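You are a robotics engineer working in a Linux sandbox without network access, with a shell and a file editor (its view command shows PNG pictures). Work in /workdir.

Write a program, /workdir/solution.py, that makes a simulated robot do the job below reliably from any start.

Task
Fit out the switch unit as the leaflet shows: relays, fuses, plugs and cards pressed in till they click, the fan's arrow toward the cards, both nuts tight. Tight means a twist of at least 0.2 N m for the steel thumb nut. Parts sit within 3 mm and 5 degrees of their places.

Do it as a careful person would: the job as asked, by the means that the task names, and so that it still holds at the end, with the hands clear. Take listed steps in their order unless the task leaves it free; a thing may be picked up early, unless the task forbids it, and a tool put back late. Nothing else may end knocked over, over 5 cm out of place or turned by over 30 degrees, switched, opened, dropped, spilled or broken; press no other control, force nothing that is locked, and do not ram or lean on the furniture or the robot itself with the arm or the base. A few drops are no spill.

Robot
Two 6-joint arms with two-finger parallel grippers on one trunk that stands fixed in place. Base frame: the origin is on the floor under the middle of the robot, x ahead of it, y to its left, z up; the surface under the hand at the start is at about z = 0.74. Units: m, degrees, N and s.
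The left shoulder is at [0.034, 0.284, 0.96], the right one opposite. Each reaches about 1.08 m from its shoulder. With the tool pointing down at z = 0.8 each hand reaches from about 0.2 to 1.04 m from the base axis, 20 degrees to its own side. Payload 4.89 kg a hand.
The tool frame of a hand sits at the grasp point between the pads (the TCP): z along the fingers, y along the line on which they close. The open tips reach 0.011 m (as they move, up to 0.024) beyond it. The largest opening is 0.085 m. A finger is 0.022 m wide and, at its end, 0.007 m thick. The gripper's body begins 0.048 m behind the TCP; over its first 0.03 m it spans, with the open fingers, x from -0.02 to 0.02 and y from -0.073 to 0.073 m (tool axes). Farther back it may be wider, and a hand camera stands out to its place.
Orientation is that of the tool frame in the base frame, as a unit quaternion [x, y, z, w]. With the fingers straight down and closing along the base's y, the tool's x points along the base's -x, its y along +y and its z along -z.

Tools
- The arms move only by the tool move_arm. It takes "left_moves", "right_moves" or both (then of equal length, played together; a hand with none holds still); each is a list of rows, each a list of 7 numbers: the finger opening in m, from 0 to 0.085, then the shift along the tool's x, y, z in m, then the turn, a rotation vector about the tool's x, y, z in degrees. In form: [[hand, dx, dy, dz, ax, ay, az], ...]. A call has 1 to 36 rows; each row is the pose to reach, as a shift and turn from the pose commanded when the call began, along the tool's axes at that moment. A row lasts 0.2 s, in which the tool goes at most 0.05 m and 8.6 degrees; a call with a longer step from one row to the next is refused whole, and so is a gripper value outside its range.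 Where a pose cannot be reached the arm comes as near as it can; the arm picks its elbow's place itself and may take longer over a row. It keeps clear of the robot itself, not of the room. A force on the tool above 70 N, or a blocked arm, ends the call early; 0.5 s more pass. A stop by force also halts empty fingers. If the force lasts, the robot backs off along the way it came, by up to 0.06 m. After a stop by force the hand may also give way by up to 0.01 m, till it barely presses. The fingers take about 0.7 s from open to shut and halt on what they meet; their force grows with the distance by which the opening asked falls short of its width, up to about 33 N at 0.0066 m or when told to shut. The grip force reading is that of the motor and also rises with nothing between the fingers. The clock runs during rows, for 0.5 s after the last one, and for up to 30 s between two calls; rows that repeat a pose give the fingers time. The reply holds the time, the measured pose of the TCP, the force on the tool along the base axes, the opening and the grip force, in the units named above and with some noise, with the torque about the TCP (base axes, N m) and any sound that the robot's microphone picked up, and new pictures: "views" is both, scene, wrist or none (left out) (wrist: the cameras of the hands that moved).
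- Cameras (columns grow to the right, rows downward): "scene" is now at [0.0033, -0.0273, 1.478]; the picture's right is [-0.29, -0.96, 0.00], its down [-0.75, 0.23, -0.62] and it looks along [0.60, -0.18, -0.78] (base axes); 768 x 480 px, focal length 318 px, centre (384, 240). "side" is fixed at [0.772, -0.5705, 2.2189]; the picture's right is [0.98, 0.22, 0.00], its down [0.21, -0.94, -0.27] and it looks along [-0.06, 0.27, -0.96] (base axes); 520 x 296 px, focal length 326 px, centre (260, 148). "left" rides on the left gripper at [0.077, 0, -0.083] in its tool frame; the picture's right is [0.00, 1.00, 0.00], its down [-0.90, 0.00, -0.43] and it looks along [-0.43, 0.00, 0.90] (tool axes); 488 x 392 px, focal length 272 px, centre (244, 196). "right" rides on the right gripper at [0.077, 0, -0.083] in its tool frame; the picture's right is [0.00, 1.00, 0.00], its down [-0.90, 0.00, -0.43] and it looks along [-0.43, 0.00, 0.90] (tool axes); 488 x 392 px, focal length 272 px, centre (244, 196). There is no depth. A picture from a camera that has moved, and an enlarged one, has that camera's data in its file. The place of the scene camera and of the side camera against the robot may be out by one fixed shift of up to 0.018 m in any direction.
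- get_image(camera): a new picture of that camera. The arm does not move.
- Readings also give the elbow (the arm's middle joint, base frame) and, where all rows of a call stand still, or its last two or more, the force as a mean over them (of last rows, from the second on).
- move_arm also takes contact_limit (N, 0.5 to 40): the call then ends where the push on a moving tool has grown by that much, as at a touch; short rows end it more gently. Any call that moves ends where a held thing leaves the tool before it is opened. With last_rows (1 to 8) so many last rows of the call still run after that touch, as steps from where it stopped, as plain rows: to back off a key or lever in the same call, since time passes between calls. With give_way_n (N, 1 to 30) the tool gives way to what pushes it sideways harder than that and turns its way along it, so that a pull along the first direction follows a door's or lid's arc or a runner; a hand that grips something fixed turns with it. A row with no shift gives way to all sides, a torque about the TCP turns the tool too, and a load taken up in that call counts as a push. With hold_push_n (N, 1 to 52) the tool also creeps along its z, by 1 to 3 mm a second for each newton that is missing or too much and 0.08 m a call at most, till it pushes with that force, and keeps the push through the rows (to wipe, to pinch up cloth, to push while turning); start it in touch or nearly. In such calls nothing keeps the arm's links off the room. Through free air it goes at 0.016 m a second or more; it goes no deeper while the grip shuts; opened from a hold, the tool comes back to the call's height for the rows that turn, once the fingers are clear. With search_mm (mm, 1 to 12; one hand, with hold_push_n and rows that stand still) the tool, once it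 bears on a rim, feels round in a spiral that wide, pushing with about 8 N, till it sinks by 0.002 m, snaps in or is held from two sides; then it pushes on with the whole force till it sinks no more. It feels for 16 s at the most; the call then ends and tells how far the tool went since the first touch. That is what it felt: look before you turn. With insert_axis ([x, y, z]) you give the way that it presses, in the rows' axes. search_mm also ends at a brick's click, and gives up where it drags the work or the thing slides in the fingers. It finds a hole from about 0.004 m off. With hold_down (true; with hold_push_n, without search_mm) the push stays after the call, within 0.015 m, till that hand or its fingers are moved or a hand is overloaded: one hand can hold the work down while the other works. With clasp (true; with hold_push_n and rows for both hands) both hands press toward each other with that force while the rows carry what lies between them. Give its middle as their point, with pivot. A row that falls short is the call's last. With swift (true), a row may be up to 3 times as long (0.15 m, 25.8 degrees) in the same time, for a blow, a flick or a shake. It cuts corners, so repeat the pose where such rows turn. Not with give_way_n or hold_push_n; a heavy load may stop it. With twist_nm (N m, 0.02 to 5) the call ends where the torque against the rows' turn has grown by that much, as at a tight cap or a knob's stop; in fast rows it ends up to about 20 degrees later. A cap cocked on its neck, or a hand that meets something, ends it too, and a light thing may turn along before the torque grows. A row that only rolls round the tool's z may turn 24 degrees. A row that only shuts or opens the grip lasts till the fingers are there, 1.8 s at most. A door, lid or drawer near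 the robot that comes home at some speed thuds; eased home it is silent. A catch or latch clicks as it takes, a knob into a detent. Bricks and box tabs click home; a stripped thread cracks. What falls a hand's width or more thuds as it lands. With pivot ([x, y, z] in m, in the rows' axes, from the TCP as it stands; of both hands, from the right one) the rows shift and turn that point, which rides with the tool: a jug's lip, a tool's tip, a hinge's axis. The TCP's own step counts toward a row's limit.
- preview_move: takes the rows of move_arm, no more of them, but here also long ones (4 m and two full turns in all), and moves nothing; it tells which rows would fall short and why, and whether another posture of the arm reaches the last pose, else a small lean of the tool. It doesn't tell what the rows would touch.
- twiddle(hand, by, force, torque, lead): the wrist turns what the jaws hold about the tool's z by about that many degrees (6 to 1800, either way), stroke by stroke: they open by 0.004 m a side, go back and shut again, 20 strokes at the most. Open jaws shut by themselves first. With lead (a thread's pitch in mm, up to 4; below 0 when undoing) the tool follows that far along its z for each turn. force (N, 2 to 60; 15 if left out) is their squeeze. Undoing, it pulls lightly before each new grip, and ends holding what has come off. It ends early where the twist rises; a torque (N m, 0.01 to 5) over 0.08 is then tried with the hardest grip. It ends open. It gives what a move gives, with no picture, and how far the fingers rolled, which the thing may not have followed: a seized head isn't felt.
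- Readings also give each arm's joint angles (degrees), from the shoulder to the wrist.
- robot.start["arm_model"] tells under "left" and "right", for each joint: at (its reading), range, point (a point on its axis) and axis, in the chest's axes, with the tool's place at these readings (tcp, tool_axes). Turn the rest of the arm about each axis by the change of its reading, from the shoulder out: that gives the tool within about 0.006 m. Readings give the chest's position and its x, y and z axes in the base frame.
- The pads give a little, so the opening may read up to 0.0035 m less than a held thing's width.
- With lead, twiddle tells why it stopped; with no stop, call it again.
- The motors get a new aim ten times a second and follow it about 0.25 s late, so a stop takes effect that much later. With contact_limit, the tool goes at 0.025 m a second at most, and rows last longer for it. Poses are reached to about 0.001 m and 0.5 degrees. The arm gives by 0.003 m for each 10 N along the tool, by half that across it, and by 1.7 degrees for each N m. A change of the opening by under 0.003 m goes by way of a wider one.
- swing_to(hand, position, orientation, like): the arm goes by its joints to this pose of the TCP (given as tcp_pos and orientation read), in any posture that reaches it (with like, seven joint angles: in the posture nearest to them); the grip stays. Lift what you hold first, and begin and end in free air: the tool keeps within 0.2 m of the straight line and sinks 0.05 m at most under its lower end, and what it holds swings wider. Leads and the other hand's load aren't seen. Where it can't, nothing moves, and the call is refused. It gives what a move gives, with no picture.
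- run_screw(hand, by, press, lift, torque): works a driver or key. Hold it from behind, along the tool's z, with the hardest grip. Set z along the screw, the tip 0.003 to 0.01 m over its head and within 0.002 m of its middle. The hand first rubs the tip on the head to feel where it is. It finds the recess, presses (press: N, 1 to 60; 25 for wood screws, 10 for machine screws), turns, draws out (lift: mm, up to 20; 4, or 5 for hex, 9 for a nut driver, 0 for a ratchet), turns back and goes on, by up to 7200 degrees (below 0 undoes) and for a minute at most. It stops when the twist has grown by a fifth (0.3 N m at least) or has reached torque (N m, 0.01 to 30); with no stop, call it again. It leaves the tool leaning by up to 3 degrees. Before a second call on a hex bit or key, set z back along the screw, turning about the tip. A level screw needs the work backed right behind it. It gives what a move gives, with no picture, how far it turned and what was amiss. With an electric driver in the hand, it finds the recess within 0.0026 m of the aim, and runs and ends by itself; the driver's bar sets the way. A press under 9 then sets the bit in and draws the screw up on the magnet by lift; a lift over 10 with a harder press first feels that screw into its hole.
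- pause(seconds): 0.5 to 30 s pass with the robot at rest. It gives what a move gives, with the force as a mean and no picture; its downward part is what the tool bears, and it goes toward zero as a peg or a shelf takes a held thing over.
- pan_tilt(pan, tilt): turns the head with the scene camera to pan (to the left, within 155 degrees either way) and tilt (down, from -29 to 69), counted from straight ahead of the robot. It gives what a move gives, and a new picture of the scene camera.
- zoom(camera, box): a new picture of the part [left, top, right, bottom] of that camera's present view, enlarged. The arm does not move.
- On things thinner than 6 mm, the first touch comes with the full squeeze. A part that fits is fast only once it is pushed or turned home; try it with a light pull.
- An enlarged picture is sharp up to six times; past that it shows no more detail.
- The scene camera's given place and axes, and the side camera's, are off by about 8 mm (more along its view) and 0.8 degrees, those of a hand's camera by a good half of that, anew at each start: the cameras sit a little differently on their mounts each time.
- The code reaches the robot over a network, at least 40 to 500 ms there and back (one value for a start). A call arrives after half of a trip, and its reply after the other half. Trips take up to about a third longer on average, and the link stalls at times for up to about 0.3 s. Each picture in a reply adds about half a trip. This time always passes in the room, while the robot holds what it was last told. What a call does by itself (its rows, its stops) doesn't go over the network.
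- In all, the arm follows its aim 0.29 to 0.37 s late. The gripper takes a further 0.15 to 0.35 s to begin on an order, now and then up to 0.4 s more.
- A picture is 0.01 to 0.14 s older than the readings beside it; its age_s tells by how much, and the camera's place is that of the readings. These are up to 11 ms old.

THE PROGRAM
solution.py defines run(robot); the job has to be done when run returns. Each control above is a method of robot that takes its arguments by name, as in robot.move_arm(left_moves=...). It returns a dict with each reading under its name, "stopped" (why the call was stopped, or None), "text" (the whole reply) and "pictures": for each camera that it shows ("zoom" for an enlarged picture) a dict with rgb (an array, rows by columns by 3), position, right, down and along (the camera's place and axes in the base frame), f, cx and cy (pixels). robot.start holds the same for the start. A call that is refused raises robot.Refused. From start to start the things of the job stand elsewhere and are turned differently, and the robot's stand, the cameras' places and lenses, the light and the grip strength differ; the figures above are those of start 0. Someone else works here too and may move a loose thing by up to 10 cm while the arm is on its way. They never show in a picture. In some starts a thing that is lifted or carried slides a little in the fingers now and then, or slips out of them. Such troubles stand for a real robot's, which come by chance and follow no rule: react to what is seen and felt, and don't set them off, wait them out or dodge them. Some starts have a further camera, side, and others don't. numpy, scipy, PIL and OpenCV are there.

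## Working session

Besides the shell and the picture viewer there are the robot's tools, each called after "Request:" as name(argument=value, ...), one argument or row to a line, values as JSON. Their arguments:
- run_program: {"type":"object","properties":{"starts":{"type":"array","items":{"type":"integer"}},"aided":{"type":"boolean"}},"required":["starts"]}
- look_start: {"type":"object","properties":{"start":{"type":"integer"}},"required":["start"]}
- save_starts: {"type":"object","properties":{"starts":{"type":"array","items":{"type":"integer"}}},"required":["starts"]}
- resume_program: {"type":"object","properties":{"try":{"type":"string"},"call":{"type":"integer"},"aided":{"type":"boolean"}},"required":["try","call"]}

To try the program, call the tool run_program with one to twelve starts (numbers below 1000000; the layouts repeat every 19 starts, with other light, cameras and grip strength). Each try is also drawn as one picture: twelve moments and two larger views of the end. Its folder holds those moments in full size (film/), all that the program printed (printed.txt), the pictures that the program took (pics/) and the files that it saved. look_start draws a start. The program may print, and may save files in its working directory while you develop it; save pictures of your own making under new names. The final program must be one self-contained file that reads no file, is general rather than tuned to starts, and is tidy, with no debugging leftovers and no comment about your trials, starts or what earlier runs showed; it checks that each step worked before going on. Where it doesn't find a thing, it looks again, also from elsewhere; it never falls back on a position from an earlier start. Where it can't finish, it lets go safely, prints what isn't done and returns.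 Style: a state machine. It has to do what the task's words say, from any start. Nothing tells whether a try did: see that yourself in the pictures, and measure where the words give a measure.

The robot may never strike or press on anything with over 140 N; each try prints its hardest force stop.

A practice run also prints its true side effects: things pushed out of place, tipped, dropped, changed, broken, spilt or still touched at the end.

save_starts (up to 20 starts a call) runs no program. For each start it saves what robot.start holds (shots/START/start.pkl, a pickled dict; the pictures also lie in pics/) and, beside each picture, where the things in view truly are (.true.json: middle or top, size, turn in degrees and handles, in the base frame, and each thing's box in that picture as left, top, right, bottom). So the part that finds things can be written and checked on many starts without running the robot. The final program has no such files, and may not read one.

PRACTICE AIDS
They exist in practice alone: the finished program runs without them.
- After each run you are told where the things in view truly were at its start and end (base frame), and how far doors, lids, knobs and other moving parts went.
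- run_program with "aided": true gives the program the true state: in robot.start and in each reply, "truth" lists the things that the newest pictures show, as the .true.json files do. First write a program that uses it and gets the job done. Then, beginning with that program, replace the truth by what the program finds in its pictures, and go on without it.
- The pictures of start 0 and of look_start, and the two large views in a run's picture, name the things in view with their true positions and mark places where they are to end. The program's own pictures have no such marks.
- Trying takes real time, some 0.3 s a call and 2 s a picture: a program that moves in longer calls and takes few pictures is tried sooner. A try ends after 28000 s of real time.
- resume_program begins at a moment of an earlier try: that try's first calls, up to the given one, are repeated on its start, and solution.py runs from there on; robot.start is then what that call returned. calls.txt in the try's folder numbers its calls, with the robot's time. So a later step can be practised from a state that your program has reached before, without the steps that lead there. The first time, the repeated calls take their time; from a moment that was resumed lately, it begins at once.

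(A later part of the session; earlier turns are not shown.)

```bash
cd /workdir && cat src/d_arm.py src/e_world.py src/f_pilot.py
```

```text
# ---------------------------------------------------------------- the arms

CAMERA_PLACE = np.array([0.077, 0, -0.083])
CAMERA_MOUNT = pose(CAMERA_PLACE) @ turn(Y, -25.5) @ turn(Z, 90)
DOWN = turn(Y, 180)
WIDE = 0.085
WRIST_RADIUS = 0.06


class Setback(Exception):
    """A step didn't turn out as it should."""


def tip_reach(opening):
    """How far the fingertips stand beyond the TCP."""
    link = 0.05715
    return 0.024 - link + np.sqrt(link ** 2 - (opening / 2 - 0.0062) ** 2)


@functools.lru_cache(maxsize=None)
def gripper_shape(opening_mm, margin):
    half, tip, m = opening_mm / 2, tip_reach(opening_mm * MM) / MM, margin
    boxes = [(20 + m, 30 + m, (-62, -45 + m)), (20 + m, 45 + m, (-100, -62 + m)), (38 + m, 38 + m, (-200, -100 + m)),
             ((-56 - m, -30), 19 + m, (-118, -79 + m)), ((63 - m, 99 + m), 16 + m, (-113 - m, -80 + m)),
             ((38, 63), 8 + m, (-125 - m, -100 + m))]
    for s in (-1, 1):
        boxes += [(11, (s * half, s * (half + 7)), (tip - 7, tip)),
                  (11, (s * half, s * (half + 13.5)), (tip - 38, tip - 7)),
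                  (15, (s * half, s * (half + 20)), (tip - 44, tip - 38)),
                  (19, (s * min(half, 20), s * (half + 31)), (tip - 62, tip - 44)),
                  (19 + m, (s * 20, s * (63 + 0.3 * half + m)), (tip - 108, tip - 62))]
    return Shape([("hand", *box) for box in boxes])


def gripper(opening, margin=3):
    """The hand at this opening, in the tool frame; all but the fingers are grown by a margin (mm)."""
    return gripper_shape(int(round(opening / MM)), margin)


class Arm:
    """One arm: its readings, its kinematics and its moves. Poses are those of the tool, in the base frame."""

    def __init__(self, rig, name):
        self.rig, self.name = rig, name
        self.side = 1 if name == "left" else -1
        self.opening = WIDE
        self.camera_error, self.gains = np.eye(4), 1.0
        model, lens = rig.reading["arm_model"][name], rig.reading["pictures"][name]
        self.lens = lens["f"], np.array([lens["cx"], lens["cy"]]), np.array(lens["rgb"].shape[1::-1])
        points = np.array(model["point"]) + rig.reading["chest position"]
        across = np.array(model["axis"][1])
        links = points[[3, 4]] - points[[1, 3]]
        self.base = points[0]
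        self.stretch = length(links - np.outer(links @ across, across)).sum()
        self.wrist = abs((points[6] - points[5]) @ model["axis"][5])
        self.offset = (points[6] - points[0]) @ across
        self.hand = (np.array(model["tcp"]) + rig.reading["chest position"] - points[5]) @ model["tool_axes"][2]

    # -- readings

    def read(self, key):
        return self.rig.reading[f"{self.name}_{key}"]

    @property
    def pose(self):
        return pose(self.read("tcp_pos"), Rotation.from_quat(self.read("orientation")).as_matrix())

    @property
    def width(self):
        return self.read("grip_width")

    # -- kinematics

    def frame(self, position, direction):
        """The wrist's middle, the arm plane's normal and the axis of the last joint but one."""
        middle = position - direction * self.hand
        out = middle - self.base
        angle = np.arctan2(out[..., 1], out[..., 0]) - np.arcsin(np.clip(self.offset / length(out[..., :2]), -1, 1))
        normal = np.stack([-np.sin(angle), np.cos(angle), 0 * angle], -1)
        return middle, normal, unit_vector(np.cross(direction, normal))

    def roll(self, T):
        """The last joint's angle; it falls as the tool turns about its z."""
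        axis = self.frame(T[..., :3, 3], T[..., :3, 2])[2]
        return np.degrees(np.arctan2(-(T[..., :3, 1] * axis).sum(-1), -(T[..., :3, 0] * axis).sum(-1)))

    def with_roll(self, position, direction, roll):
        axis = self.frame(position, direction)[2]
        return pose(position, np.stack([-axis, np.cross(axis, direction), direction], -1)) @ turn(Z, -roll)

    def reserve(self, T):
        """How much farther (m) the arm could stretch at this pose; below zero it can't take the pose."""
        middle, normal, axis = self.frame(T[..., :3, 3], T[..., :3, 2])
        stretch = length(middle - axis * self.wrist - normal * self.offset - self.base)
        to_other_arm = length(self.wrist_points(T)[..., :2] - (0.03, -0.35 * self.side)).min(-1)
        cramped = ((np.abs(self.roll(T)) > 168) | (np.abs((T[..., :3, 2] * normal).sum(-1)) > 0.9)
                   | (stretch < 0.25) | (to_other_arm < 0.37))
        return np.where(cramped, -1.0, self.stretch - 0.012 - stretch)

    def wrist_points(self, T):
        """Points along the middle of the wrist's links."""
        middle, normal, axis = self.frame(T[..., :3, 3], T[..., :3, 2])
        corner = middle - axis * self.wrist
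        return np.stack([middle + T[..., :3, 2] * 0.05, middle, corner, corner - normal * self.offset], -2)

    def effort(self, A, B):
        """About how many seconds the way from A to B takes."""
        distance, angle = gap_between(A, B)
        return np.maximum(distance / 0.22, np.maximum(angle, np.abs(self.roll(A) - self.roll(B))) / 60)

    def between(self, A, B, step=0.045, swing=8.3):
        """Poses from A to B in steps of so many m and degrees, on a way that keeps the last joint off its stops."""
        roll_a, roll_b = self.roll(A), self.roll(B)
        count = max(1, int(np.ceil(gap_between(A, B)[0] / step)))
        while True:
            share = np.linspace(0, 1, count + 1)[:, None]
            way = self.with_roll(A[:3, 3] + share * (B[:3, 3] - A[:3, 3]),
                                 unit_vector(A[:3, 2] + share * (B[:3, 2] - A[:3, 2])),
                                 roll_a + share[:, 0] * (roll_b - roll_a))
            widest = gap_between(way[:-1], way[1:])[1].max()
            if widest <= swing or count > 400:
                return list(way[1:])
            count = max(count + 1, int(count * widest / swing))

    # -- moves

    def play(self, way, opening=None, **options):
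        """Go through the poses, one per row, counted from the present pose."""
        if opening is not None:
            self.opening = float(np.clip(opening, 0, WIDE))
        origin = self.pose
        for first in range(0, len(way), 36):
            steps = inverse(origin) @ np.array(way[first:first + 36])
            rows = np.column_stack([np.full(len(steps), self.opening), steps[:, :3, 3], rotation_vector(steps)])
            reply = self.rig.call("move_arm", **{self.name + "_moves": rows.tolist()}, **options)
            origin = way[first + len(steps) - 1]
            if reply["stopped"]:
                break
        return reply

    def move(self, *targets, opening=None, step=0.045, swift=False, **options):
        """Go straight from target to target, with a short rest at each."""
        way = [self.pose]
        for target in targets:
            way += self.between(way[-1], target, step, 19 if swift else 8.3) + [target]
        return self.play(way[1:], opening, **options, **({"swift": True} if swift else {}))

    def settle(self, target, within=0.6 * MM, tries=2):
        """Take out what is left between the measured pose and the target."""
        for _ in range(tries):
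            distance, angle = gap_between(self.pose, target)
            if distance < within and angle < 0.4:
                return
            self.move(target)

    def feel(self, target, limit, step=0.005):
        """Go toward the target till the push has grown by `limit` N."""
        return self.play(self.between(self.pose, target, step), contact_limit=limit)

    def search(self, force, within_mm):
        """Feel round for the way in, and push straight down into it."""
        return self.play([self.pose] * 5, hold_push_n=force, search_mm=within_mm, insert_axis=(-self.pose[2, :3]).tolist())

    def spin(self, degrees, pivot, push):
        """Roll about the tool's z through a point of the tool frame, pushing lightly."""
        rows = [[self.opening, 0, 0, 0, 0, 0, angle] for angle in np.linspace(0, degrees, 11)[1:].tolist()]
        return self.rig.call("move_arm", **{self.name + "_moves": rows}, pivot=pivot.tolist(), hold_push_n=push)

    def set_fingers(self, opening):
        return self.play([self.pose] * 2, opening)

    # -- pictures

    def view(self, picture):
        """The picture as a view whose camera stands where the tool's reading puts it."""
        axes = np.stack([picture["right"], picture["down"], picture["along"]], 1)
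        position = self.pose[:3, 3] + axes @ CAMERA_MOUNT[:3, :3].T @ CAMERA_PLACE
        view = View({**picture, "position": position}, self.camera_error, self.gains)
        view.tool = view.stated @ inverse(CAMERA_MOUNT)
        view.hidden_by = [(gripper(self.width, 0), view.tool)]
        return view

    def picture(self, point=None, field=None):
        """The hand camera's whole view, or `field` metres of it around a point."""
        if point is None:
            return self.view(self.rig.call("get_image", camera=self.name)["pictures"][self.name])
        f, centre, size = self.lens
        local = apply(inverse(self.pose @ CAMERA_MOUNT @ self.camera_error), point)
        depth = max(local[2], 0.03)
        half = size / 2 * np.clip(field * f / depth / size[1], 1 / 6, 0.99)
        middle = np.clip(centre + f * local[:2] / depth, half, size - half)
        box = [*(middle - half).tolist(), *(middle + half).tolist()]
        return self.view(self.rig.call("zoom", camera=self.name, box=box)["pictures"]["zoom"])


class Rig:
    """The robot, with its latest readings."""

    def __init__(self, robot):
        self.robot, self.reading, self.clicks = robot, robot.start, 0
        self.left, self.right = self.arms = Arm(self, "left"), Arm(self, "right")

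    def call(self, control, **arguments):
        try:
            reply = getattr(self.robot, control)(**arguments)
        except self.robot.Refused as refusal:
            raise Setback(str(refusal)) from refusal
        self.clicks += any(sound in str(reply.get("heard")) for sound in ("snap", "click"))
        if "left_tcp_pos" in reply:
            self.reading = reply
        return reply


# ---------------------------------------------------------------- what is known of the bench

class Piece:
    """One part: its pose (None while it is missing or in a hand) and the place it has been fitted in."""

    def __init__(self, kind):
        self.kind, self.pose, self.merit, self.place, self.held = kind, None, 0.0, None, False
        self.last_seen = None

    @property
    def heart(self):
        return apply(self.pose, self.kind.heart)

    @property
    def middle(self):
        return apply(self.pose, self.kind.shape.middle)

    def lose(self, near):
        self.pose, self.merit, self.place, self.held, self.last_seen = None, 0.0, None, False, near

    @property
    def loose(self):
        return self.pose is not None and self.place is None

    @property
    def missing(self):
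        return self.pose is None and not self.held


class World:
    def __init__(self, unit):
        self.unit = unit
        self.leaflet = shift(0.09, 0.135)
        self.tray, self.rack = Piece(KIT_TRAY), Piece(RACK)
        self.parts = [Piece(step.kind) for step in LEAFLET_STEPS]
        self.pieces = [self.tray, self.rack, *self.parts]
        self.decoys = collections.defaultdict(list)

    @property
    def bench(self):
        return self.unit @ shift(z=-BOARD_HEIGHT)

    @property
    def level(self):
        return self.unit[2, 3] - BOARD_HEIGHT

    @property
    def stand(self):
        return LEAFLET, self.bench @ self.leaflet @ LEAFLET_LEAN

    def on_bench(self, points):
        """Which points are over the bench and not under the leaflet."""
        x, y, _ = np.moveaxis(apply(inverse(self.bench), points), -1, 0)
        across, behind, _ = np.moveaxis(apply(inverse(self.bench @ self.leaflet), points), -1, 0)
        under = (np.abs(across) < LEAFLET.hi[0, 0]) & (behind > 0)
        return (x > BENCH_X[0]) & (x < BENCH_X[1]) & (y > BENCH_Y[0]) & (y < BENCH_Y[1]) & ~under

    def piece_of(self, kind):
        return next(piece for piece in self.pieces if piece.kind is kind)

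    def things(self, without=None):
        """All that stands on the bench, each as (shape, pose)."""
        known = [piece for piece in self.pieces if piece is not without and piece.pose is not None]
        return [(UNIT, self.unit), self.stand] + [(piece.kind.shape, piece.pose) for piece in known]

    def obstacles(self, without=None, sunk=0.0):
        return Obstacles([(BENCH, shift(z=-sunk) @ self.bench), *self.things(without)])


# ---------------------------------------------------------------- moving about

TRAVEL_GAP = 0.02
CLUTTER_HEIGHT = 0.05
LOOKS = np.concatenate([turn(Z, side) @ turn(Y, tilt) @ turn(Z, np.arange(0, 360, 30.0)) @ DOWN
                        for tilt in (0, 14, 28, 40) for side in range(0, 360 if tilt else 1, 45)])


def room(arm, poses, obstacles, opening, enough, load=None):
    """The least gap that the hand, the wrist and a load, given as (shape, pose in the hand), leave at each pose."""
    gaps = np.minimum(obstacles.clearance(gripper(opening), poses, enough),
                      obstacles.nearest(arm.wrist_points(poses)).min(-1) - WRIST_RADIUS)
    return gaps if load is None else np.minimum(gaps, obstacles.clearance(load[0], poses @ load[1], enough))


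class Pilot:
    """Takes one hand at a time about the bench, clear of what is known; the other waits aside."""

    def __init__(self, rig, world):
        self.rig, self.world, self.active = rig, world, None

    @staticmethod
    def parking(arm):
        return arm.with_roll(np.array([0.36, 0.62 * arm.side, 1.12]), -Z, 0.0)

    def park(self):
        if self.active is not None:
            self.travel(self.active, self.parking(self.active), WIDE)
            self.active = None

    def route(self, arm, target, opening, load):
        """Corners of the lowest way up, across and down to the target that keeps clear of everything."""
        start = arm.pose
        ends = np.array([start, target])
        layers = self.world.obstacles(), Obstacles([(BENCH, shift(z=CLUTTER_HEIGHT) @ self.world.bench)])

        def gaps(poses):
            return np.array([room(arm, poses, obstacles, opening, TRAVEL_GAP, load) for obstacles in layers])

        tight = gaps(ends).T[..., None] - 1.5 * MM

        def raised(T, height):
            T = shift(z=height - T[2, 3]) @ T
            while arm.reserve(T) < 0.005 and length(T[:2, 3] - arm.base[:2]) > 0.5:
                T = arm.with_roll(T[:3, 3] + 0.01 * unit_vector((arm.base - T[:3, 3]) * (1, 1, 0)), T[:3, 2], arm.roll(T))
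            return T

        best, best_gap = None, -np.inf
        for height in np.arange(ends[:, 2, 3].min(), 1.25, 0.03):
            corners = [raised(T, height) for T in ends if height > T[2, 3] + 0.01] + [target]
            way = np.array([T for A, B in zip([start] + corners, corners) for T in arm.between(A, B, 0.015, 6)])
            wanted = np.full(len(way), TRAVEL_GAP - 1.5 * MM)
            for end, gap in zip(ends, tight):
                away = length(way[:, :2, 3] - end[:2, 3]) + 0.1 * np.radians(gap_between(way, end)[1])
                wanted = np.minimum(wanted, gap + 0.4 * away)
            gap = min((gaps(way) - wanted).min(), arm.reserve(way).clip(-0.022).min() + 0.011)
            if gap >= 0:
                return corners
            if gap > best_gap:
                best, best_gap = corners, gap
        if best_gap < -0.012:
            raise Setback("no free way for the hand")
        return best

    def travel(self, arm, target, opening=None, load=None):
        if arm is not self.active:
            self.park()
            self.active = arm
        widest = arm.width if load else max(arm.width, opening or 0)
        reply = arm.move(*self.route(arm, target, widest, load), opening=opening, swift=load is None)
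        if reply["stopped"]:
            raise Setback(reply["stopped"])
        if length(arm.read("force")) > 10:
            raise Setback("the hand has met something")
        if gap_between(arm.pose, target)[0] > 0.025:
            raise Setback("the arm fell short")

    def look(self, point, distance, wish=None, arms=None, without=None):
        """Bring a hand camera to face the point from above; wish(arm, tools, cameras) adds to each pose's cost."""
        cameras = LOOKS @ CAMERA_MOUNT
        cameras = np.concatenate([pose(point - cameras[:, :3, 2] * distance * far, cameras[:, :3, :3])
                                  for far in (1, 1.3, 1.7)])
        tools = cameras @ inverse(CAMERA_MOUNT)
        hidden = first_hits(point, cameras[:, :3, 3] - point, self.world.things(without))[0] < 1
        basic = 3 * (length(cameras[:, :3, 3] - point) / distance - 1) + (lean(cameras) / 22) ** 2 + 6 * hidden
        choices = []
        for arm in arms or self.rig.arms:
            usable = np.flatnonzero((arm.reserve(tools) > 0.01) & (lean(cameras) < 55)
                                    & (tools[:, 2, 3] > self.world.level + 0.13))
            cost = basic + arm.effort(arm.pose, tools) + 2 * (arm is not self.active)
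            cost = cost + (wish(arm, tools, cameras) if wish else 0)
            usable = usable[np.argsort(cost[usable])][:120]
            usable = usable[room(arm, tools[usable], self.world.obstacles(), WIDE, 0.03) >= 0.025] if len(usable) else []
            choices += [(cost[i], arm, tools[i]) for i in usable[:1]]
        if not choices:
            raise Setback("no place to look from")
        _, arm, tool = min(choices, key=lambda choice: choice[0])
        self.travel(arm, tool, WIDE)
        return arm
```

```bash
cd /workdir && cat src/h_finder.py
```

```text
# ---------------------------------------------------------------- finding the parts

LOOKALIKES = {"green": ("board",), "black": ("dull", "grey", "white", "board"),
              "grey": ("dull", "black", "white", "board", "green"), "white": ("dull", "grey")}
SEARCH_ORDER = ([CARDS[3]], [CARDS[2]], [CARDS[0]], [RACK, KIT_TRAY, FAN], PLUGS, [BAR, RELAYS[1], FUSES[3]],
                [RELAYS[0], FUSES[0]], [FUSES[1]], [FUSES[2]], [CARDS[1]], [FILTER], [NUT])
HEIGHTS = np.array([0.008, 0.022, 0.038, 0.06, 0.084])
CELL = 0.004
FLAT, FREE = np.array([1, 1, 0, 0, 0, 1]), np.ones(6)
RANDOM = np.random.default_rng(0)
NUT_RINGS = np.concatenate([turn(Z, np.arange(count) * 360 / count) @ shift(radius * MM, 0, 16 * MM)
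                            for radius, count in ((12.7, 16), (3.3, 8))]).astype(np.float32)
ANY_WAY_UP = pose(rotation=Rotation.random(1200, RANDOM).as_matrix())

# A kind at a pose: the area (mm²) in the pictures that speaks for it, that area's share of all that
# speaks, and the share of its edges that were found.
Match = collections.namedtuple("Match", "kind pose area purity quality", defaults=[None, None, 0.0, 0.0, 0.0])


class Sight:
    """A view beside what the known things should show in it."""

    def __init__(self, view, world, without=None):
        self.view = view
        depths, self.colours = view.render(world.things(without))
        self.depths = cv2.erode(depths, np.ones((2, 2)))
        self.colours[~world.on_bench(view.on_level(view.coarse, world.level)) & (self.colours == "none")] = "print"
        self._evidence = {}

    def evidence(self, colour):
        """Per pixel, from -1 to 1: against the colour, or for it where nothing known accounts for it."""
        if colour not in self._evidence:
            known = np.isin(self.colours, (colour, "print", "hand", *LOOKALIKES.get(colour, ()))).astype(np.float32)
            known = cv2.resize(cv2.dilate(known, np.ones((3, 3))), tuple(self.view.size.tolist()))
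            like = self.view.mask(colour)
            if colour == "green":
                like = np.maximum(like, self.view.mask("board"))
            against = (1 - like) * (1 - 0.7 * self.view.mask("vivid") * (1 - known))
            if colour == "grey":
                against *= 1 - self.view.mask("dark")
            self._evidence[colour] = np.minimum(like - against, 1 - known).astype(np.float32)
        return self._evidence[colour]

    def shows(self, local):
        """Which points, in rows and in the camera's frame, are in the picture and not hidden."""
        pixels = self.view.pixels(local)
        return self.view.inside(pixels) & (local[..., 2] < sample(self.depths, (pixels - 1) / STRIDE) + 2 * MM)

    def read(self, local, colour):
        """The evidence at rows of points in the camera's frame; none for hidden ones."""
        return sample(self.evidence(colour), self.view.pixels(local)) * self.shows(local)

    def field(self):
        return self.view.edge_field(max(1.0, self.view.f / 300))

    def weigh_rings(self, poses):
        """Steel has no colour to go by: a nut is weighed by how well the rim and the hole of its top lie on edges."""
        relative = (inverse(self.view.pose) @ poses).astype(np.float32)
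        local = apply(relative, NUT_RINGS[:, :3, 3])
        along = self.view.alignment(self.field, local, NUT_RINGS[:, :3, 1] @ relative[:, :3, :3].swapaxes(1, 2))
        areas = 12.0 * self.shows(local) * (local[..., 2] < 0.42)
        return np.array([((along - 0.2) * areas).sum(1) / 0.4, areas.sum(1)])

    def weigh(self, kind, poses):
        """Per pose: the area (mm²) that the evidence is for less that which it is against, and both added."""
        if kind is NUT:
            return self.weigh_rings(poses)
        points, normals, colours, shows = kind.shape.skin
        relative = inverse(self.view.pose) @ poses
        eyes = unit_vector(inverse(relative)[:, :3, 3] - kind.shape.middle)
        areas = (eyes @ normals.T).clip(0) * shows[(eyes @ SIDES.T).argmax(1)]
        local = apply(relative.astype(np.float32), points.astype(np.float32))
        votes = []
        for colour in np.unique(colours):
            vote = self.read(local[:, colours == colour], colour) * areas[:, colours == colour]
            votes.append(vote if colour in (kind.colour, "black") else vote + 1.5 * vote.clip(0))
        votes = np.hstack(votes)
        return np.array([votes.sum(1), np.abs(votes).sum(1)])


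def best_views(views, point, radius, things, count=4):
    """The views that show most of what is within the radius of the point."""
    points = point + radius * SIDES[SIDES[:, 2] > 0.25][::3]
    shares = [(view.inside(view.project(points), 4) & view.unhidden(points, things)).mean() for view in views]
    costs = [length(view.pose[:3, 3] - point) / view.f / (share + 0.01) for view, share in zip(views, shares)]
    return [views[i] for i in np.argsort(costs) if shares[i] > 0.3][:count]


def spots(world, sights, kinds):
    """Middles of the patches in the kinds' colour that nothing known accounts for, the clearest first."""
    tallest = max(apply(kind.rests, kind.shape.points)[..., 2].max() for kind in kinds)
    grids = np.array([plan_grid(world.bench @ shift(z=height), BENCH_X, BENCH_Y, CELL)
                      for height in HEIGHTS[HEIGHTS < tallest + 0.028]], np.float32)
    net, total = np.zeros((2, *grids.shape[:3]))
    for sight in sights:
        votes = sight.read(apply(inverse(sight.view.pose).astype(np.float32), np.vstack(grids)), kinds[0].colour)
        net, total = net + votes.reshape(net.shape), total + np.abs(votes).reshape(net.shape)
    strength = np.where(net > 0.3 * (total + 0.5), net, 0)
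    solid = cv2.morphologyEx(strength.any(0).astype(np.uint8), cv2.MORPH_CLOSE, np.ones((3, 3)))
    solid = cv2.morphologyEx(solid, cv2.MORPH_OPEN, np.ones((2, 2)), anchor=(0, 0))
    _, labels, stats, _ = cv2.connectedComponentsWithStats(solid)
    found = []
    for label in np.flatnonzero(stats[1:, cv2.CC_STAT_AREA] >= 8) + 1:
        weights = strength[:, labels == label].ravel() + 1e-9
        if stats[label, cv2.CC_STAT_AREA] * CELL ** 2 < 12 * max(kind.shape.radius for kind in kinds) ** 2:
            middle = np.average(grids[:, labels == label].reshape(-1, 3), 0, weights)
            found.append((np.sort(weights)[-60:].sum(), middle))
    return [middle for _, middle in sorted(found, key=lambda pair: -pair[0])]


def nut_spots(world, sights):
    """The places on the free bench where a nut would fit the edges best, the clearest first."""
    points = plan_grid(world.bench, BENCH_X, BENCH_Y, 2.5 * MM).reshape(-1, 3)
    points = points[world.on_bench(points)]
    net, total = np.zeros((2, len(points)))
    for sight in sights:
        near = np.flatnonzero(sight.view.inside(sight.view.project(points)) & (length(points - sight.view.pose[:3, 3]) < 0.5))
        for some in np.array_split(near, len(near) // 5000 + 1) if len(near) else ():
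            net[some], total[some] = sight.weigh_rings(pose(points[some])) + (net[some], total[some])
    purity, obstacles, found = net / (total + 150), Obstacles(world.things()), []
    while purity.max() > 0.12 and len(found) < 6:
        point = points[purity.argmax()]
        purity[length(points - point) < 0.015] = 0
        if obstacles.nearest(point + Z * 0.008) > 0.008:
            found.append(point + NUT.heart)
    return found


def climb(kind, sights, poses, spread, freedom, floor):
    """The few best, unlike matches near the poses; `freedom` scales the shifts and turns that are tried."""
    shape = kind.shape

    def weigh(candidates):
        return sum(sight.weigh(kind, candidates) for sight in sights)

    def leaders(candidates, areas, count):
        chosen = []
        for i in np.argsort(-areas)[:20 * count]:
            distance, angle = gap_between(candidates[chosen], (candidates[i] @ kind.twins)[:, None])
            if len(chosen) < count and not np.any((angle < 25) & (distance < shape.radius)):
                chosen.append(i)
        return candidates[chosen]

    areas = weigh(poses)[0]
    for count, scale in zip((24, 16, 10, 6, 4, 3, 3, 3), spread * 0.72 ** np.arange(8)):
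        poses = leaders(poses, areas, count)
        size = len(poses), int(sum(freedom) * max(4, 30 / len(poses))), 2, 3
        steps = RANDOM.normal(size=size) * (RANDOM.random(size) < 0.5) * scale * (np.arange(size[1]) > 0)[:, None, None]
        steps = (steps @ poses[:, None, :3, :3].swapaxes(-1, -2)).reshape(*size[:2], 6) * freedom
        turns = Rotation.from_rotvec(steps[..., 3:].reshape(-1, 3) * 1.2 / shape.radius).as_matrix()
        middles = apply(poses, shape.middle)[:, None]
        trials = pose(middles + steps[..., :3], turns.reshape(steps.shape[:2] + (3, 3))) @ pose(-middles) @ poses[:, None]
        trials[..., 2, 3] += (floor - apply(trials, shape.points)[..., 2].min(-1)).clip(0)
        areas = weigh(trials.reshape(-1, 4, 4))[0].reshape(steps.shape[:2])
        poses, areas = trials[np.arange(len(poses)), areas.argmax(1)], areas.max(1)
    net, total = weigh(poses)
    swollen = poses @ pose(shape.middle, np.eye(3) * 1.5) @ pose(-shape.middle)
    net -= (weigh(swollen)[0] * 1.5 ** 2 - net).clip(0)
    return [Match(kind, T, area, area / (whole + 300)) for T, area, whole in zip(poses, net, total)]


def lying_matches(kind, sights, point, level):
    """Matches of a kind that rests on the bench and is seen at the point."""
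    eye = sights[0].view.pose[:3, 3]
    poses = (turn(Z, np.arange(0, 360, 15.0))[:, None] @ kind.rests).reshape(-1, 4, 4)
    middles = apply(poses, kind.heart) + Z * level
    seen = eye + (point - eye) * ((middles[:, 2] - eye[2]) / (point[2] - eye[2]))[:, None]
    poses = np.concatenate([pose((at - middles) * (1, 1, 0) + Z * level) @ poses for at in (seen, point)])
    return climb(kind, sights, poses, kind.shape.radius / 5, FLAT, level - MM)


def leaning_matches(kind, sights, point, level):
    """Matches of a kind that is at the point, propped up in any way."""
    turns = ANY_WAY_UP[kind.off_rest(ANY_WAY_UP) < 50]
    matches = climb(kind, sights, pose(point) @ turns @ pose(-kind.heart), kind.shape.radius / 5, FREE, level)
    return [match for match in matches if kind.off_rest(match.pose) < 55]


def is_flat(kind, T, level):
    """Does the part rest on the bench in one of its usual ways?"""
    return kind.off_rest(T) < 1 and np.abs(kind.rests[:, 2, 3] + level - T[2, 3]).min() < 0.5 * MM


def sharpen(match, views, world, without=None):
    """The match with its pose refined on the edges."""
    reach = max(3 * MM, match.kind.shape.radius / 12)
    slack = (reach / MM,) * 2 + ((0.01, 0.01, 0.01, 6) if is_flat(match.kind, match.pose, world.level) else (3, 6, 6, 6))
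    T, quality = fit_pose(match.kind.shape, views, match.pose, slack, (reach, reach / 2, 1.2 * MM), world.things(without))
    return match._replace(pose=T, quality=quality)


def sharpest(matches, sights, world, without=None):
    """Of the matches that explain about as much as the best, the one whose edges fit, with its marks in place."""
    matches, views = sorted(matches, key=lambda match: -match.area), [sight.view for sight in sights]
    rivals = [sharpen(match, views, world, without) for match in matches[:4] if match.area > max(0.8 * matches[0].area, 0)]
    best = max(rivals, key=lambda match: match.area * (match.quality + 0.3), default=Match())
    if best.kind is None:
        return best
    guises = best.pose @ best.kind.guises
    truest = sum(sight.weigh(best.kind, guises)[0] for sight in sights).argmax()
    return sharpen(best._replace(pose=guises[truest]), views, world, without) if truest else best


def identify(world, colour, point, views, without=None):
    """The kind and pose that best explain a patch of colour."""
    things = world.things(without)
    kinds = list(dict.fromkeys(p.kind for p in world.pieces if p.kind.colour == colour and p.place is None))
    views = best_views(views, point, 0.7 * min(kind.shape.radius for kind in kinds), things)
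    if not views:
        return Match()
    sights = [Sight(view, world, without) for view in views]
    matches = sorted((match for kind in kinds for match in lying_matches(kind, sights, point, world.level)),
                     key=lambda match: -match.area)
    obstacles, flat = Obstacles(things), matches[0]
    ways = unit_vector(np.array([view.pose[:3, 3] - point for view in views]))
    if angle_of((ways @ ways.T).min()) > 15:
        for kind in list(dict.fromkeys(match.kind for match in matches if match.kind.faces))[:2]:
            if obstacles.nearest(point) < kind.shape.radius + 0.005 or flat.purity < 0.6:
                for match in leaning_matches(kind, sights, point, world.level):
                    propped = obstacles.clearance(kind.shape, match.pose[None], 0.01)[0] < 3 * MM
                    matches.append(match._replace(area=match.area / (1.1 if propped else 1.6)))
    best = sharpest(matches, sights, world, without)
    log(colour, point, best, matches, len(views))
    return best


def merit(match):
    """Above zero for a match that can be believed, about 0.5 for a clear one."""
    return match.purity * match.quality if match.purity > 0.35 and match.quality > 0.28 else 0.0


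def locate_rack(world, views):
    """Find the rack under the cards that stand in it."""
    racked = [piece.pose for piece in world.parts if piece.kind in CARDS and piece.loose and piece.pose[2, 2] > 0.99]
    seen = best_views(views, racked[0][:3, 3] + Z * 0.03, 0.09, world.things()) if racked else []
    if not seen:
        return
    starts = np.array([shift(*T[:2, 3], world.level) @ turn(Z, heading(T)) @ shift(-x * MM)
                       for T in racked for x in RACK_SLOT_X])
    misses = length(apply(starts, np.outer(RACK_SLOT_X, X * MM))[:, :, None] - [T[:3, 3] for T in racked]).min(1).max(1)
    sights = [Sight(view, world) for view in seen]
    match = sharpest(climb(RACK, sights, starts[misses < misses.min() + 0.012], MM, FLAT, world.level), sights, world)
    log('rack', racked[0][:3, 3], match, [], len(seen))
    world.rack.pose = match.pose


def standing_filter(slot, views, world, without=None):
    """In the rack the filter can't be told by its colour: find it along a slot by its edges."""
    fits = [fit_pose(FILTER.shape, views, slot @ shift(y=y * MM), (2, 3, 0.2, 0.01, 1, 2), (3 * MM, 1.5 * MM, 1.2 * MM),
                     world.things(without), slot) for y in (-8, -4, 0, 4, 8)]
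    T, quality = max(fits, key=lambda result: result[1])
    return Match(FILTER, T, 1.0, 0.5, quality)


def read_rack(world, views, pieces):
    """Look in the rack's free slots for the cards and the filter, if they are missing or seem to lie about the rack."""
    slots = np.array([world.rack.pose @ shift(x * MM, 0, RACK_FLOOR * MM) for x in RACK_SLOT_X])
    doubtful = [piece for piece in pieces if piece.kind in (*CARDS, FILTER) and (piece.missing or (
        length(piece.middle - world.rack.middle) < 0.16 and length(slots[:, :3, 3] - piece.pose[:3, 3]).min() > 0.012))]
    earlier = [Match(piece.kind, piece.pose, 1.0, piece.merit * 0.6, 1.0) for piece in doubtful]
    for piece in doubtful:
        piece.pose = None
    for piece, best in zip(doubtful, earlier):
        others = [other.pose[:3, 3] for other in world.parts if other.pose is not None] + [np.zeros(3)]
        for slot in slots:
            seen = best_views(views, apply(slot, Z * 0.07), 0.03, world.things())
            if seen and length(others - slot[:3, 3]).min() > 0.015:
                sights = [Sight(view, world) for view in seen]
                match = standing_filter(slot, seen, world) if piece.kind is FILTER else sharpest(
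                    climb(piece.kind, sights, slot @ RACK.twins, 2 * MM, FLAT, world.level), sights, world)
                log('slot', slot[:3, 3], match, [], len(seen))
                best = match if merit(match) > best.purity * best.quality else best
        piece.pose, piece.merit = best.pose, best.purity * best.quality


def discover(world, views):
    """Account for the patches of colour in the views with missing pieces; a clearer match ousts a doubtful one.

    Returns the patches that are left over, each as (the pieces that it might be, its middle).
    """
    leads, sought, rack_read = [], [piece for piece in world.parts if piece.missing], False
    for kinds in SEARCH_ORDER:
        if RACK in kinds and world.rack.missing:
            locate_rack(world, views)
        if kinds[0] not in CARDS and not world.rack.missing and not rack_read:
            read_rack(world, views, sought)
            rack_read = True
        wanted, tried = [piece for piece in world.pieces if piece.missing and piece.kind in kinds], [np.zeros(3)]
        unexplained = []
        while any(piece.missing or piece.merit < 0.2 for piece in wanted) and len(tried) < 10:
            sights = [Sight(view, world) for view in views]
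            found = nut_spots(world, sights) if NUT in kinds else spots(world, sights, [piece.kind for piece in wanted])
            fresh = [point for point in found if length(tried + world.decoys[kinds[0].colour] - point).min() > 0.012]
            if not fresh:
                break
            tried.append(fresh[0])
            match = identify(world, kinds[0].colour, fresh[0], views)
            if not merit(match) and all(length(point - fresh[0]) > 0.05 for point in unexplained):
                unexplained.append(fresh[0])
            for piece in sorted((p for p in wanted if p.kind is match.kind), key=lambda p: p.loose * p.merit)[:1]:
                if merit(match) > piece.loose * piece.merit:
                    piece.pose, piece.merit = match.pose, merit(match)
        leads += [(wanted, point) for point in unexplained[:2]]
    return leads


def purity_at(kind, T, sights):
    """From -1 to 1: how clearly the colours in the sights speak against the part at this pose, or for it."""
    net, total = sum((sight.weigh(kind, T[None])[:, 0] for sight in sights), np.zeros(2))
    return net / (total + 30)


def shown(world, piece, views):
    """False if the views speak against the piece being where it is thought to be."""
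    seen = best_views(views, piece.heart, 0.5 * piece.kind.shape.radius, world.things(piece))
    purity = purity_at(piece.kind, piece.pose, [Sight(view, world, piece) for view in seen])
    log("  shown", piece.kind.name, len(seen), round(purity, 2))
    return purity > -0.1


def forget_absent(world, views):
    """Count as missing the loose pieces that the views don't show where they were."""
    for piece in [piece for piece in world.pieces if piece.loose]:
        racked = piece.kind is FILTER and piece.pose[2, 2] > 0.99
        if world.rack.missing if racked else not shown(world, piece, views):
            piece.lose(piece.heart)


# ---------------------------------------------------------------- finding a part between the pads

def slides_near(count, spread):
    """Random slides in the plane of the pads, spread by so many mm across, degrees, and mm along."""
    steps = RANDOM.normal(size=(count, 3)) * (RANDOM.random((count, 3)) < 0.7) * spread
    return pose(steps * (MM, 0, MM)) @ turn(Y, steps[:, 1])


def likely_slides(kind, sight, edges, pads, expected, down):
    """The few unlike slides that best bring a held part's edges and colours onto those in the view."""
    view, rest = sight.view, inverse(pads) @ expected
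    slides = pose(np.outer(np.arange(0, 34, 1.5), down * MM))[:, None] @ [np.eye(4), *slides_near(89, (3, 8, 3))]
    points, tangents = (rows[edges.index].astype(np.float32) for rows in kind.shape.edges)
    weights = 0.3 + np.abs(edges.normals[:, 1])
    area = sight.weigh(kind, expected[None])[1, 0] + 30
    for blur, count, spread in ((1.2, 16, 1.5), (0.6, 6, 0.6), (0.4, 4, 0)):
        slides = slides.reshape(-1, 4, 4)
        relative = (inverse(view.pose) @ pads @ slides @ rest).astype(np.float32)
        along = view.alignment(view.edge_field(blur * MM * view.f / 0.13), apply(relative, points),
                               tangents @ relative[:, :3, :3].swapaxes(1, 2))
        scores = (along @ weights / weights.sum() + 0.25 * sight.weigh(kind, pads @ slides @ rest)[0] / area
                  - 0.002 * gap_between(slides, np.eye(4))[1])
        chosen = []
        for i in np.argsort(-scores)[:400]:
            distance, angle = gap_between(slides[chosen], slides[i])
            if len(chosen) < count and not np.any((distance < 2 * MM) & (angle < 4)):
                chosen.append(i)
        slides = slides[chosen, None] @ [np.eye(4), *slides_near(40, np.multiply((1, 2, 1), spread))]
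    return slides[:, 0]


def held_pose(kind, view, world, held, width, trust):
    """A held part's pose in the tool frame, and the share of its edges that were found.

    It can only have slid or turned in the plane of the pads, and most likely slides down. `trust`
    (0 to 1) is how firmly it is taken to be where `held` has it.
    """
    shape, things, sight = kind.shape, world.things(), Sight(view, world)
    pads, expected = view.tool @ shift(z=tip_reach(width) - 0.008), view.tool @ held
    down = unit_vector(-pads[2, :3] * (1, 0, 1))
    edges = Edges(view, shape, expected, MM, things)
    if len(edges.index) < 5:
        return held, 0.0
    same = fit_pose(shape, [view], expected, (0.7, 0.3, 0.4, 0.3, 1.2, 0.3), (2.5 * MM, 1.2 * MM), things, view.tool)
    slid = [fit_pose(shape, [view], pads @ slide @ inverse(pads) @ expected, (1, 0.3, 1, 0.3, 2, 0.3), (1.5 * MM, MM),
                     things, view.tool) for slide in likely_slides(kind, sight, edges, pads, expected, down)]
    area = sight.weigh(kind, expected[None])[1, 0] + 30

    def belief(result):
        T = result[0]
        slide = inverse(pads) @ T @ inverse(expected) @ pads
        unlikely = 0.04 + 30 * length(np.cross(slide[:3, 3], down)) + 0.012 * gap_between(slide, np.eye(4))[1]
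        return (Edges(view, shape, T, MM, things).support() / (0.1 + np.abs(edges.normals[:, 1])).sum()
                + 0.1 * sight.weigh(kind, T[None])[0, 0] / area - trust * unlikely * (result is not same))

    T, quality = max([same, *slid], key=belief)
    log("held", same, T, quality)
    return inverse(view.tool) @ T, quality
```

```bash
cd /workdir && cat tmp/recs.py dev/log.py tmp/w5.py; ls runs | tail -15
```

```text
import pickle,glob,sys,os
for _f in sorted(glob.glob('/workdir/src/[a-z]_*.py')): exec(open(_f).read())
class _R:
    def __init__(s,start): s.start=start
def load(run):
    d=f'/workdir/runs/{run}'
    if not os.path.isdir(d): d=glob.glob(d+'*')[0]
    L=pickle.load(open(d+'/rec.pkl','rb'))
    for n,k,r in L:
        for p in r.get('pictures',{}).values(): p['rgb']=cv2.imdecode(p['rgb'],1)
    return L
def view_of(L,i,E=None,cal=None):
    rig=Rig(_R(L[0][2]))
    for n,k,r in L[:i+1]:
        if 'left_tcp_pos' in r: rig.reading=r
    n,k,r=L[i]; cam=k.get('camera','scene'); p=r['pictures'].get('zoom',r['pictures'].get(cam))
    if cam in('left','right'):
        a=getattr(rig,cam)
        if E is not None: a.camera_error=E
        if cal is not None: a.camera_error,a.gains=cal[cam]
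        return a.view(p)
    return View(p)
def draw(view,shape,T,things=(),im=None):
    im=view.rgb[:,:,::-1].copy() if im is None else im; e=Edges(view,shape,T,0.001,things)
    if len(e.index):
        m,w=e.pull(np.zeros(len(e.index)),0.0003)
        for p,ww in zip(e.start,w): cv2.circle(im,tuple(np.round(p*16).astype(int)),12,(0,255,0) if ww>0.5 else (255,0,255),-1,cv2.LINE_AA,4)
    return im
def sheet(ims,cols,out='/workdir/tmp/a.png',sc=1):
    H=max(i.shape[0] for i in ims); W=max(i.shape[1] for i in ims)
    ims=[np.pad(i,((0,H-i.shape[0]),(0,W-i.shape[1]),(0,0))) for i in ims]
    while len(ims)%cols: ims.append(ims[0]*0)
    cv2.imwrite(out,cv2.resize(np.vstack([np.hstack(ims[i:i+cols]) for i in range(0,len(ims),cols)]),None,fx=sc,fy=sc,interpolation=cv2.INTER_AREA))
class Replay:
    Refused=type('Refused',(Exception,),{})
    def __init__(s,L): s.L=L; s.start=L[0][2]; s.i=0
    def __getattr__(s,name):
        def f(**k):
            s.i+=1; n,kk,r=s.L[s.i]; assert n==name,(s.i,n,name); return r
        return f
def survey_of(run):
    L=load(run); C=pickle.load(open(glob.glob(f'/workdir/runs/{run}/cal.pkl')[0],'rb'))
    idx=[i for i,(n,k,r) in enumerate(L) if n=='get_image' and k['camera']!='scene']
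    idx=[i for i in idx if L[i+1 if i+1<len(L) else i-1][0]!='get_image']
    return L,C,[view_of(L,i,cal=C['cal']) for i in idx]
def truth_of(L):
    T={}
    for n,k,r in L:
        tr=r.get('truth') or []
        if isinstance(tr,dict): tr=[t for v in tr.values() for t in (v['things'] if isinstance(v,dict) else v)]
        for t in tr: T[(t['name'],tuple(np.round(t['centre'],2)))]=t
    return list(T.values())
def outline(im,view,shape,T,col,f=lambda u:u):
    for c in shape.corners:
        if apply(inverse(view.pose)@T,c)[:,2].min()<0.02: continue
        u=f(view.project(apply(T,c)))
        for i in range(8):
            for b in (1,2,4):
                if not i&b: cv2.line(im,tuple((u[i]*16).astype(int)),tuple((u[i|b]*16).astype(int)),col,1,cv2.LINE_AA,4)
def crop(view,point,field,things=(),n=200):
    u=view.project(point); h=field/2*view.f/apply(inverse(view.pose),point)[2]; k=n/2/h
    im=cv2.warpAffine(view.rgb[:,:,::-1],np.array([[k,0,n/2-k*u[0]],[0,k,n/2-k*u[1]]]),(n,n),flags=cv2.INTER_CUBIC)
    for shape,T in things:
        if length(apply(T,shape.middle)-point)<field*0.7: outline(im,view,shape,T,(255,0,255),lambda p:(p-u)*k+n/2)
    return im

def world_of(L,C):
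    head=[view_of(L,i) for i,(n,k,r) in enumerate(L[:6]) if n=='get_image' and k['camera']=='scene'][0]
    U=find_board(head,0.7702); U2,q=fit_pose(UNIT,[head],U,(15,15,15,0.7,0.7,1),(0.008,0.005,0.003))
    head.pose=C['unit']@inverse(U2)@head.pose; W=World(C['unit']); locate_leaflet(W,head); return W
def error_of(kind,T,truth):
    c=apply(T,kind.shape.middle); t=min(truth,key=lambda t:length(c-t['centre'])); e=(c-t['centre'])*1000
    if length(e)>25: return None
    tilt=angle_of(T[2,2]); dy=wrap((heading(T)-t['yaw'])*(2 if kind is FILTER else len(kind.twins[:2])))/len(kind.twins[:2])
    return t['name'],e,tilt-t['tilt'],dy if t['tilt']<5 else 0,t['tilt']
def log(*a): pass

# ---- new format
class Run:
    def __init__(s,run):
        d=f'/workdir/runs/{run}'; s.calls=[]; s.logs=[]
        with open(d+'/rec.pks','rb') as f:
            while True:
                try: e=pickle.load(f)
                except (EOFError,pickle.UnpicklingError): break
                (s.logs if e[0]=='log' else s.calls).append(e)
        s.start=s.reply(0)
    def reply(s,n):
        r=dict(s.calls[n][2]); r['pictures']={c:{**p,'rgb':cv2.imdecode(p['rgb'],1)} for c,p in r.get('pictures',{}).items()}; return r
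    def state(s,n): return [e[2] for e in s.logs if e[2]['n']<=n][-1]
    def rig(s,n):
        rig=Rig(_R(s.start))
        for _,k,r in s.calls[:n+1]:
            if 'left_tcp_pos' in r: rig.reading=r
        st=[e[2] for e in s.logs if e[2]['n']<=max(n,30)][-1]
        for a in rig.arms: a.camera_error,a.gains=st['cal'][a.name]
        return rig
    def view(s,n):
        cam=s.calls[n][1].get('camera','scene'); r=s.reply(n); p=r['pictures'].get('zoom',r['pictures'].get(cam))
        return getattr(s.rig(n),cam).view(p) if cam in('left','right') else View(p)
    def world(s,n,st=None):
        st=st or s.state(n); W=World(st['unit']); W.leaflet=st['leaflet']
        for p,T,pl in zip(W.pieces,st['poses'],st['placed']):
            p.pose=T; p.merit=0.5; p.place=next((q for q in LEAFLET_STEPS if q.name==pl),None)
        return W
    def truth(s,n):
        return [r['truth'] for _,k,r in s.calls[:n+1] if r.get('truth')][-1]
    def pics(s,a=0,b=10**6): return [i for i,(n,k,r) in enumerate(s.calls) if a<=i<=b and i and r.get('pictures')]
    def show(s,n,held=None,kind=None):
        v=s.view(n); im=v.rgb[:,:,::-1].copy(); W=s.world(n)
        for shape,T in W.things()[2:]: outline(im,v,shape,T,(255,0,255))
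        cv2.putText(im,str(n),(4,16),0,0.6,(0,0,255),2); return im

import pickle as _pk, time as _tm, resource as _rs, traceback as _tb
_job_run = run
_D = {'n': 0, 'truth': [], 'job': None, 'last': {}}
_LOG = open('log.txt', 'w', buffering=1); _REC = open('rec.pks', 'wb')
def _pack(r):
    r = dict(r); r['pictures'] = {c: {**p, 'rgb': cv2.imencode('.png', np.asarray(p['rgb']))[1]} for c, p in r.get('pictures', {}).items()}
    return r
def _dump(*e): _pk.dump(e, _REC); _REC.flush()
class _Rec:
    def __init__(s, robot):
        s._r = robot; s.start = robot.start; s.Refused = robot.Refused; _dump('start', {}, _pack(robot.start))
    def __getattr__(s, name):
        def f(**k):
            r = getattr(s._r, name)(**k); _D['n'] += 1; _dump(name, k, _pack(r))
            if r.get('truth'): _D['truth'] = r['truth']
            if 'left_tcp_pos' in r:
                _D['last'] = r
                notes = [f"{a}: {str(b)[:110]}" for a, b in r.items() if 'reach' in a or a == 'heard' or a == 'stops so far' and b != _D.get('stops')]
                _D['stops'] = r.get('stops so far')
                if r.get('stopped') and not any(w in r['stopped'] for w in ('as much as was asked', 'sank and bears')): notes.append(r['stopped'][:130])
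                if notes: _say('  !', name, '; '.join(notes))
            return r
        return f
def _say(*a): print(f"[{_D['n']}]", *a, file=_LOG)
def _mm(v): return np.array2string(np.asarray(v) * 1000, precision=1, suppress_small=True, floatmode='fixed').replace('  ', ' ')
def _six(T, c=np.zeros(3)): return _mm(apply(T, c) - c) + np.array2string(rotation_vector(T), precision=1, suppress_small=True, floatmode='fixed').replace('  ', ' ')
def _err(kind, T, R=np.eye(3)):
    if T is None or not _D['truth'] or kind is NUT: return ''
    c = apply(T, kind.shape.middle); t = min(_D['truth'], key=lambda t: length(c - t['centre']))
    if length(c - t['centre']) > 0.02: return 'E?'
    return f"E{_mm(R.T @ (c - t['centre']))} tilt {angle_of(T[2, 2]):.0f}/{t['tilt']} yaw {heading(T):.0f}/{t['yaw']:.0f}"
def _world(job):
    W = job.world
    return dict(unit=W.unit, leaflet=W.leaflet, poses=[p.pose for p in W.pieces], placed=[p.place and p.place.name for p in W.pieces],
                cal={a.name: (a.camera_error, a.gains) for a in job.rig.arms})
def log(tag, *a):
    try: _log(tag, *a)
    except Exception: _say('log failed', tag, _tb.format_exc()[-300:])
def _log(tag, *a):
    job, last = _D['job'], _D['last']
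    if tag == 'state':
        job = _D['job'] = a[0]; name = a[1].__name__
        if name in ('inspect', 'search', 'recover', 'review', 'finish', 'survey', 'press'):
            _say(name.upper(), job.place and job.place.name, job.piece and job.piece.kind.name, f"t={job.rig.reading['time_s']} cpu={_tm.process_time():.0f} mem={_rs.getrusage(0).ru_maxrss // 1000}")
        if job.world: _dump('log', 'state', dict(n=_D['n'], state=name, piece=job.piece and job.world.pieces.index(job.piece), place=job.place and job.place.name, **_world(job)))
    elif tag == 'setback': _say('SETBACK', a[0])
    elif tag == 'surveyed': _say('unit', _mm(job.world.unit[:3, 3]), f'{heading(job.world.unit):.2f}', 'missing', [p.kind.name for p in job.world.pieces if p.missing])
    elif tag == 'inspect':
        p, m = a
        _say('  seen', m.kind and f"{m.kind.name} p{m.purity:.2f} q{m.quality:.2f} off {m.kind.off_rest(m.pose):.0f} at {_mm(apply(inverse(job.world.bench), apply(m.pose, m.kind.heart)))} {_err(m.kind, m.pose)}")
    elif tag == 'plan':
        p = job.plan
        _say('  plan', p.piece.kind.name, p.arm and f"{p.cost:.1f} {p.arm.name} lean {lean(p.tool):.0f} w {p.width * 1000:.0f}+{(p.opening - p.width) * 1000:.0f} skew {gap_between(p.tool @ p.held, p.piece.pose)[1]:.0f} {'' if p.rest is None else 'REGRIP'}")
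    elif tag == 'hover':
        p, T, q, pur = a; c = p.kind.shape.middle
        _say(f'  hover q{q:.2f} p{pur:.2f} d{_mm(apply(T, c) - apply(p.pose, c))}')
    elif tag == 'gripped': _say(f"  gripped w {a[0].arm.width * 1000:.1f} F{a[0].arm.read('force')} held-plan {_mm((a[0].held - a[0].plan.held)[:3, 3])}")
    elif tag == 'held': _D['slid'] = a[1] is not a[0][0]; _D['sameq'] = a[0][1]
    elif tag == 'measure':
        h, held, q = a; tool = h.arm.pose; c = apply(h.held, h.kind.shape.middle)
        _say(f"  measure {f'SLID (same q{_D['sameq']:.2f}) ' if _D.get('slid') else ''}q{q:.2f} {_six(held @ inverse(h.held), c)} now {_err(h.kind, tool @ held, tool[:3, :3])}")
        _dump('log', 'measure', dict(n=_D['n'], piece=job.world.pieces.index(h.piece), held=h.held, width=h.plan.width, **_world(job)))
    elif tag in ('lined up', 'lowered', 'searched', 'pressed', 'spun', 'pulled', 'pecked'):
        h, seat = a; _say(f"  {tag} {_six(inverse(seat) @ h.pose)} F{h.arm.read('force')} w {h.arm.width * 1000:.1f} t={last['time_s']}")
    elif tag == 'twiddled': _say('  twiddled', _mm(apply(inverse(job.world.unit), a[0].pose[:3, 3])), a[1].get('fingers rolled'), f"t={last['time_s']}")
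    elif tag in ('touched', 'tip pressed'): _say(f"  {tag} {_mm((a[0].pose - a[1])[:3, 3])} F{a[0].read('force')}")
    elif tag == 'standing':
        p, off, T, q, views = a
        _say(f"  standing n{len(views)} {_mm(off)} a{gap_between(T, p.pose)[1]:.1f} q{q:.2f} {_err(p.kind, p.pose)}")
    elif tag == '  shown':
        if a[2] < 0.3: _say(tag, *a)
    elif isinstance(a[0], np.ndarray) and len(a) == 4:
        m = a[1]
        if job.place is not None and job.views is None: _say('    found', tag, _mm(apply(inverse(job.world.bench), a[0])), m.kind and f"{m.kind.name} p{m.purity:.2f} q{m.quality:.2f}")
    else: _say(tag, *a)
def run(robot):
    try: _job_run(_Rec(robot))
    except Exception: _say(_tb.format_exc()); raise
    finally: _say('END', f"t={_D['last'].get('time_s')} cpu={_tm.process_time():.0f} mem={_rs.getrusage(0).ru_maxrss // 1000}")
exec(open('/workdir/tmp/recs.py').read())
def inhand(R,n):
    st=[e[2] for e in R.logs if e[1]=='measure' and e[2]['n']==n][0]
    v=R.view(n); W=R.world(0,st); k=W.pieces[st['piece']].kind
    im=draw(v,k.shape,v.tool@st['held'],W.things()); cv2.putText(im,str(n),(4,16),0,0.6,(0,0,255),2); return im
if __name__=='__main__':
  ims=[]
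  for a in sys.argv[1:]:
    run,ns=a.split(':'); R=Run(run)
    for n in map(int,ns.split(',')):
        try: ims.append(inhand(R,n))
        except IndexError: ims.append(R.show(n))
  sheet(ims,3)
015_start12
015_start4
015_start8
016_start14
016_start15
016_start32
016_start35
016_start36
016_start37
016_start39
016_start49
016_start5
016_start50
016_start57
016_start9
```

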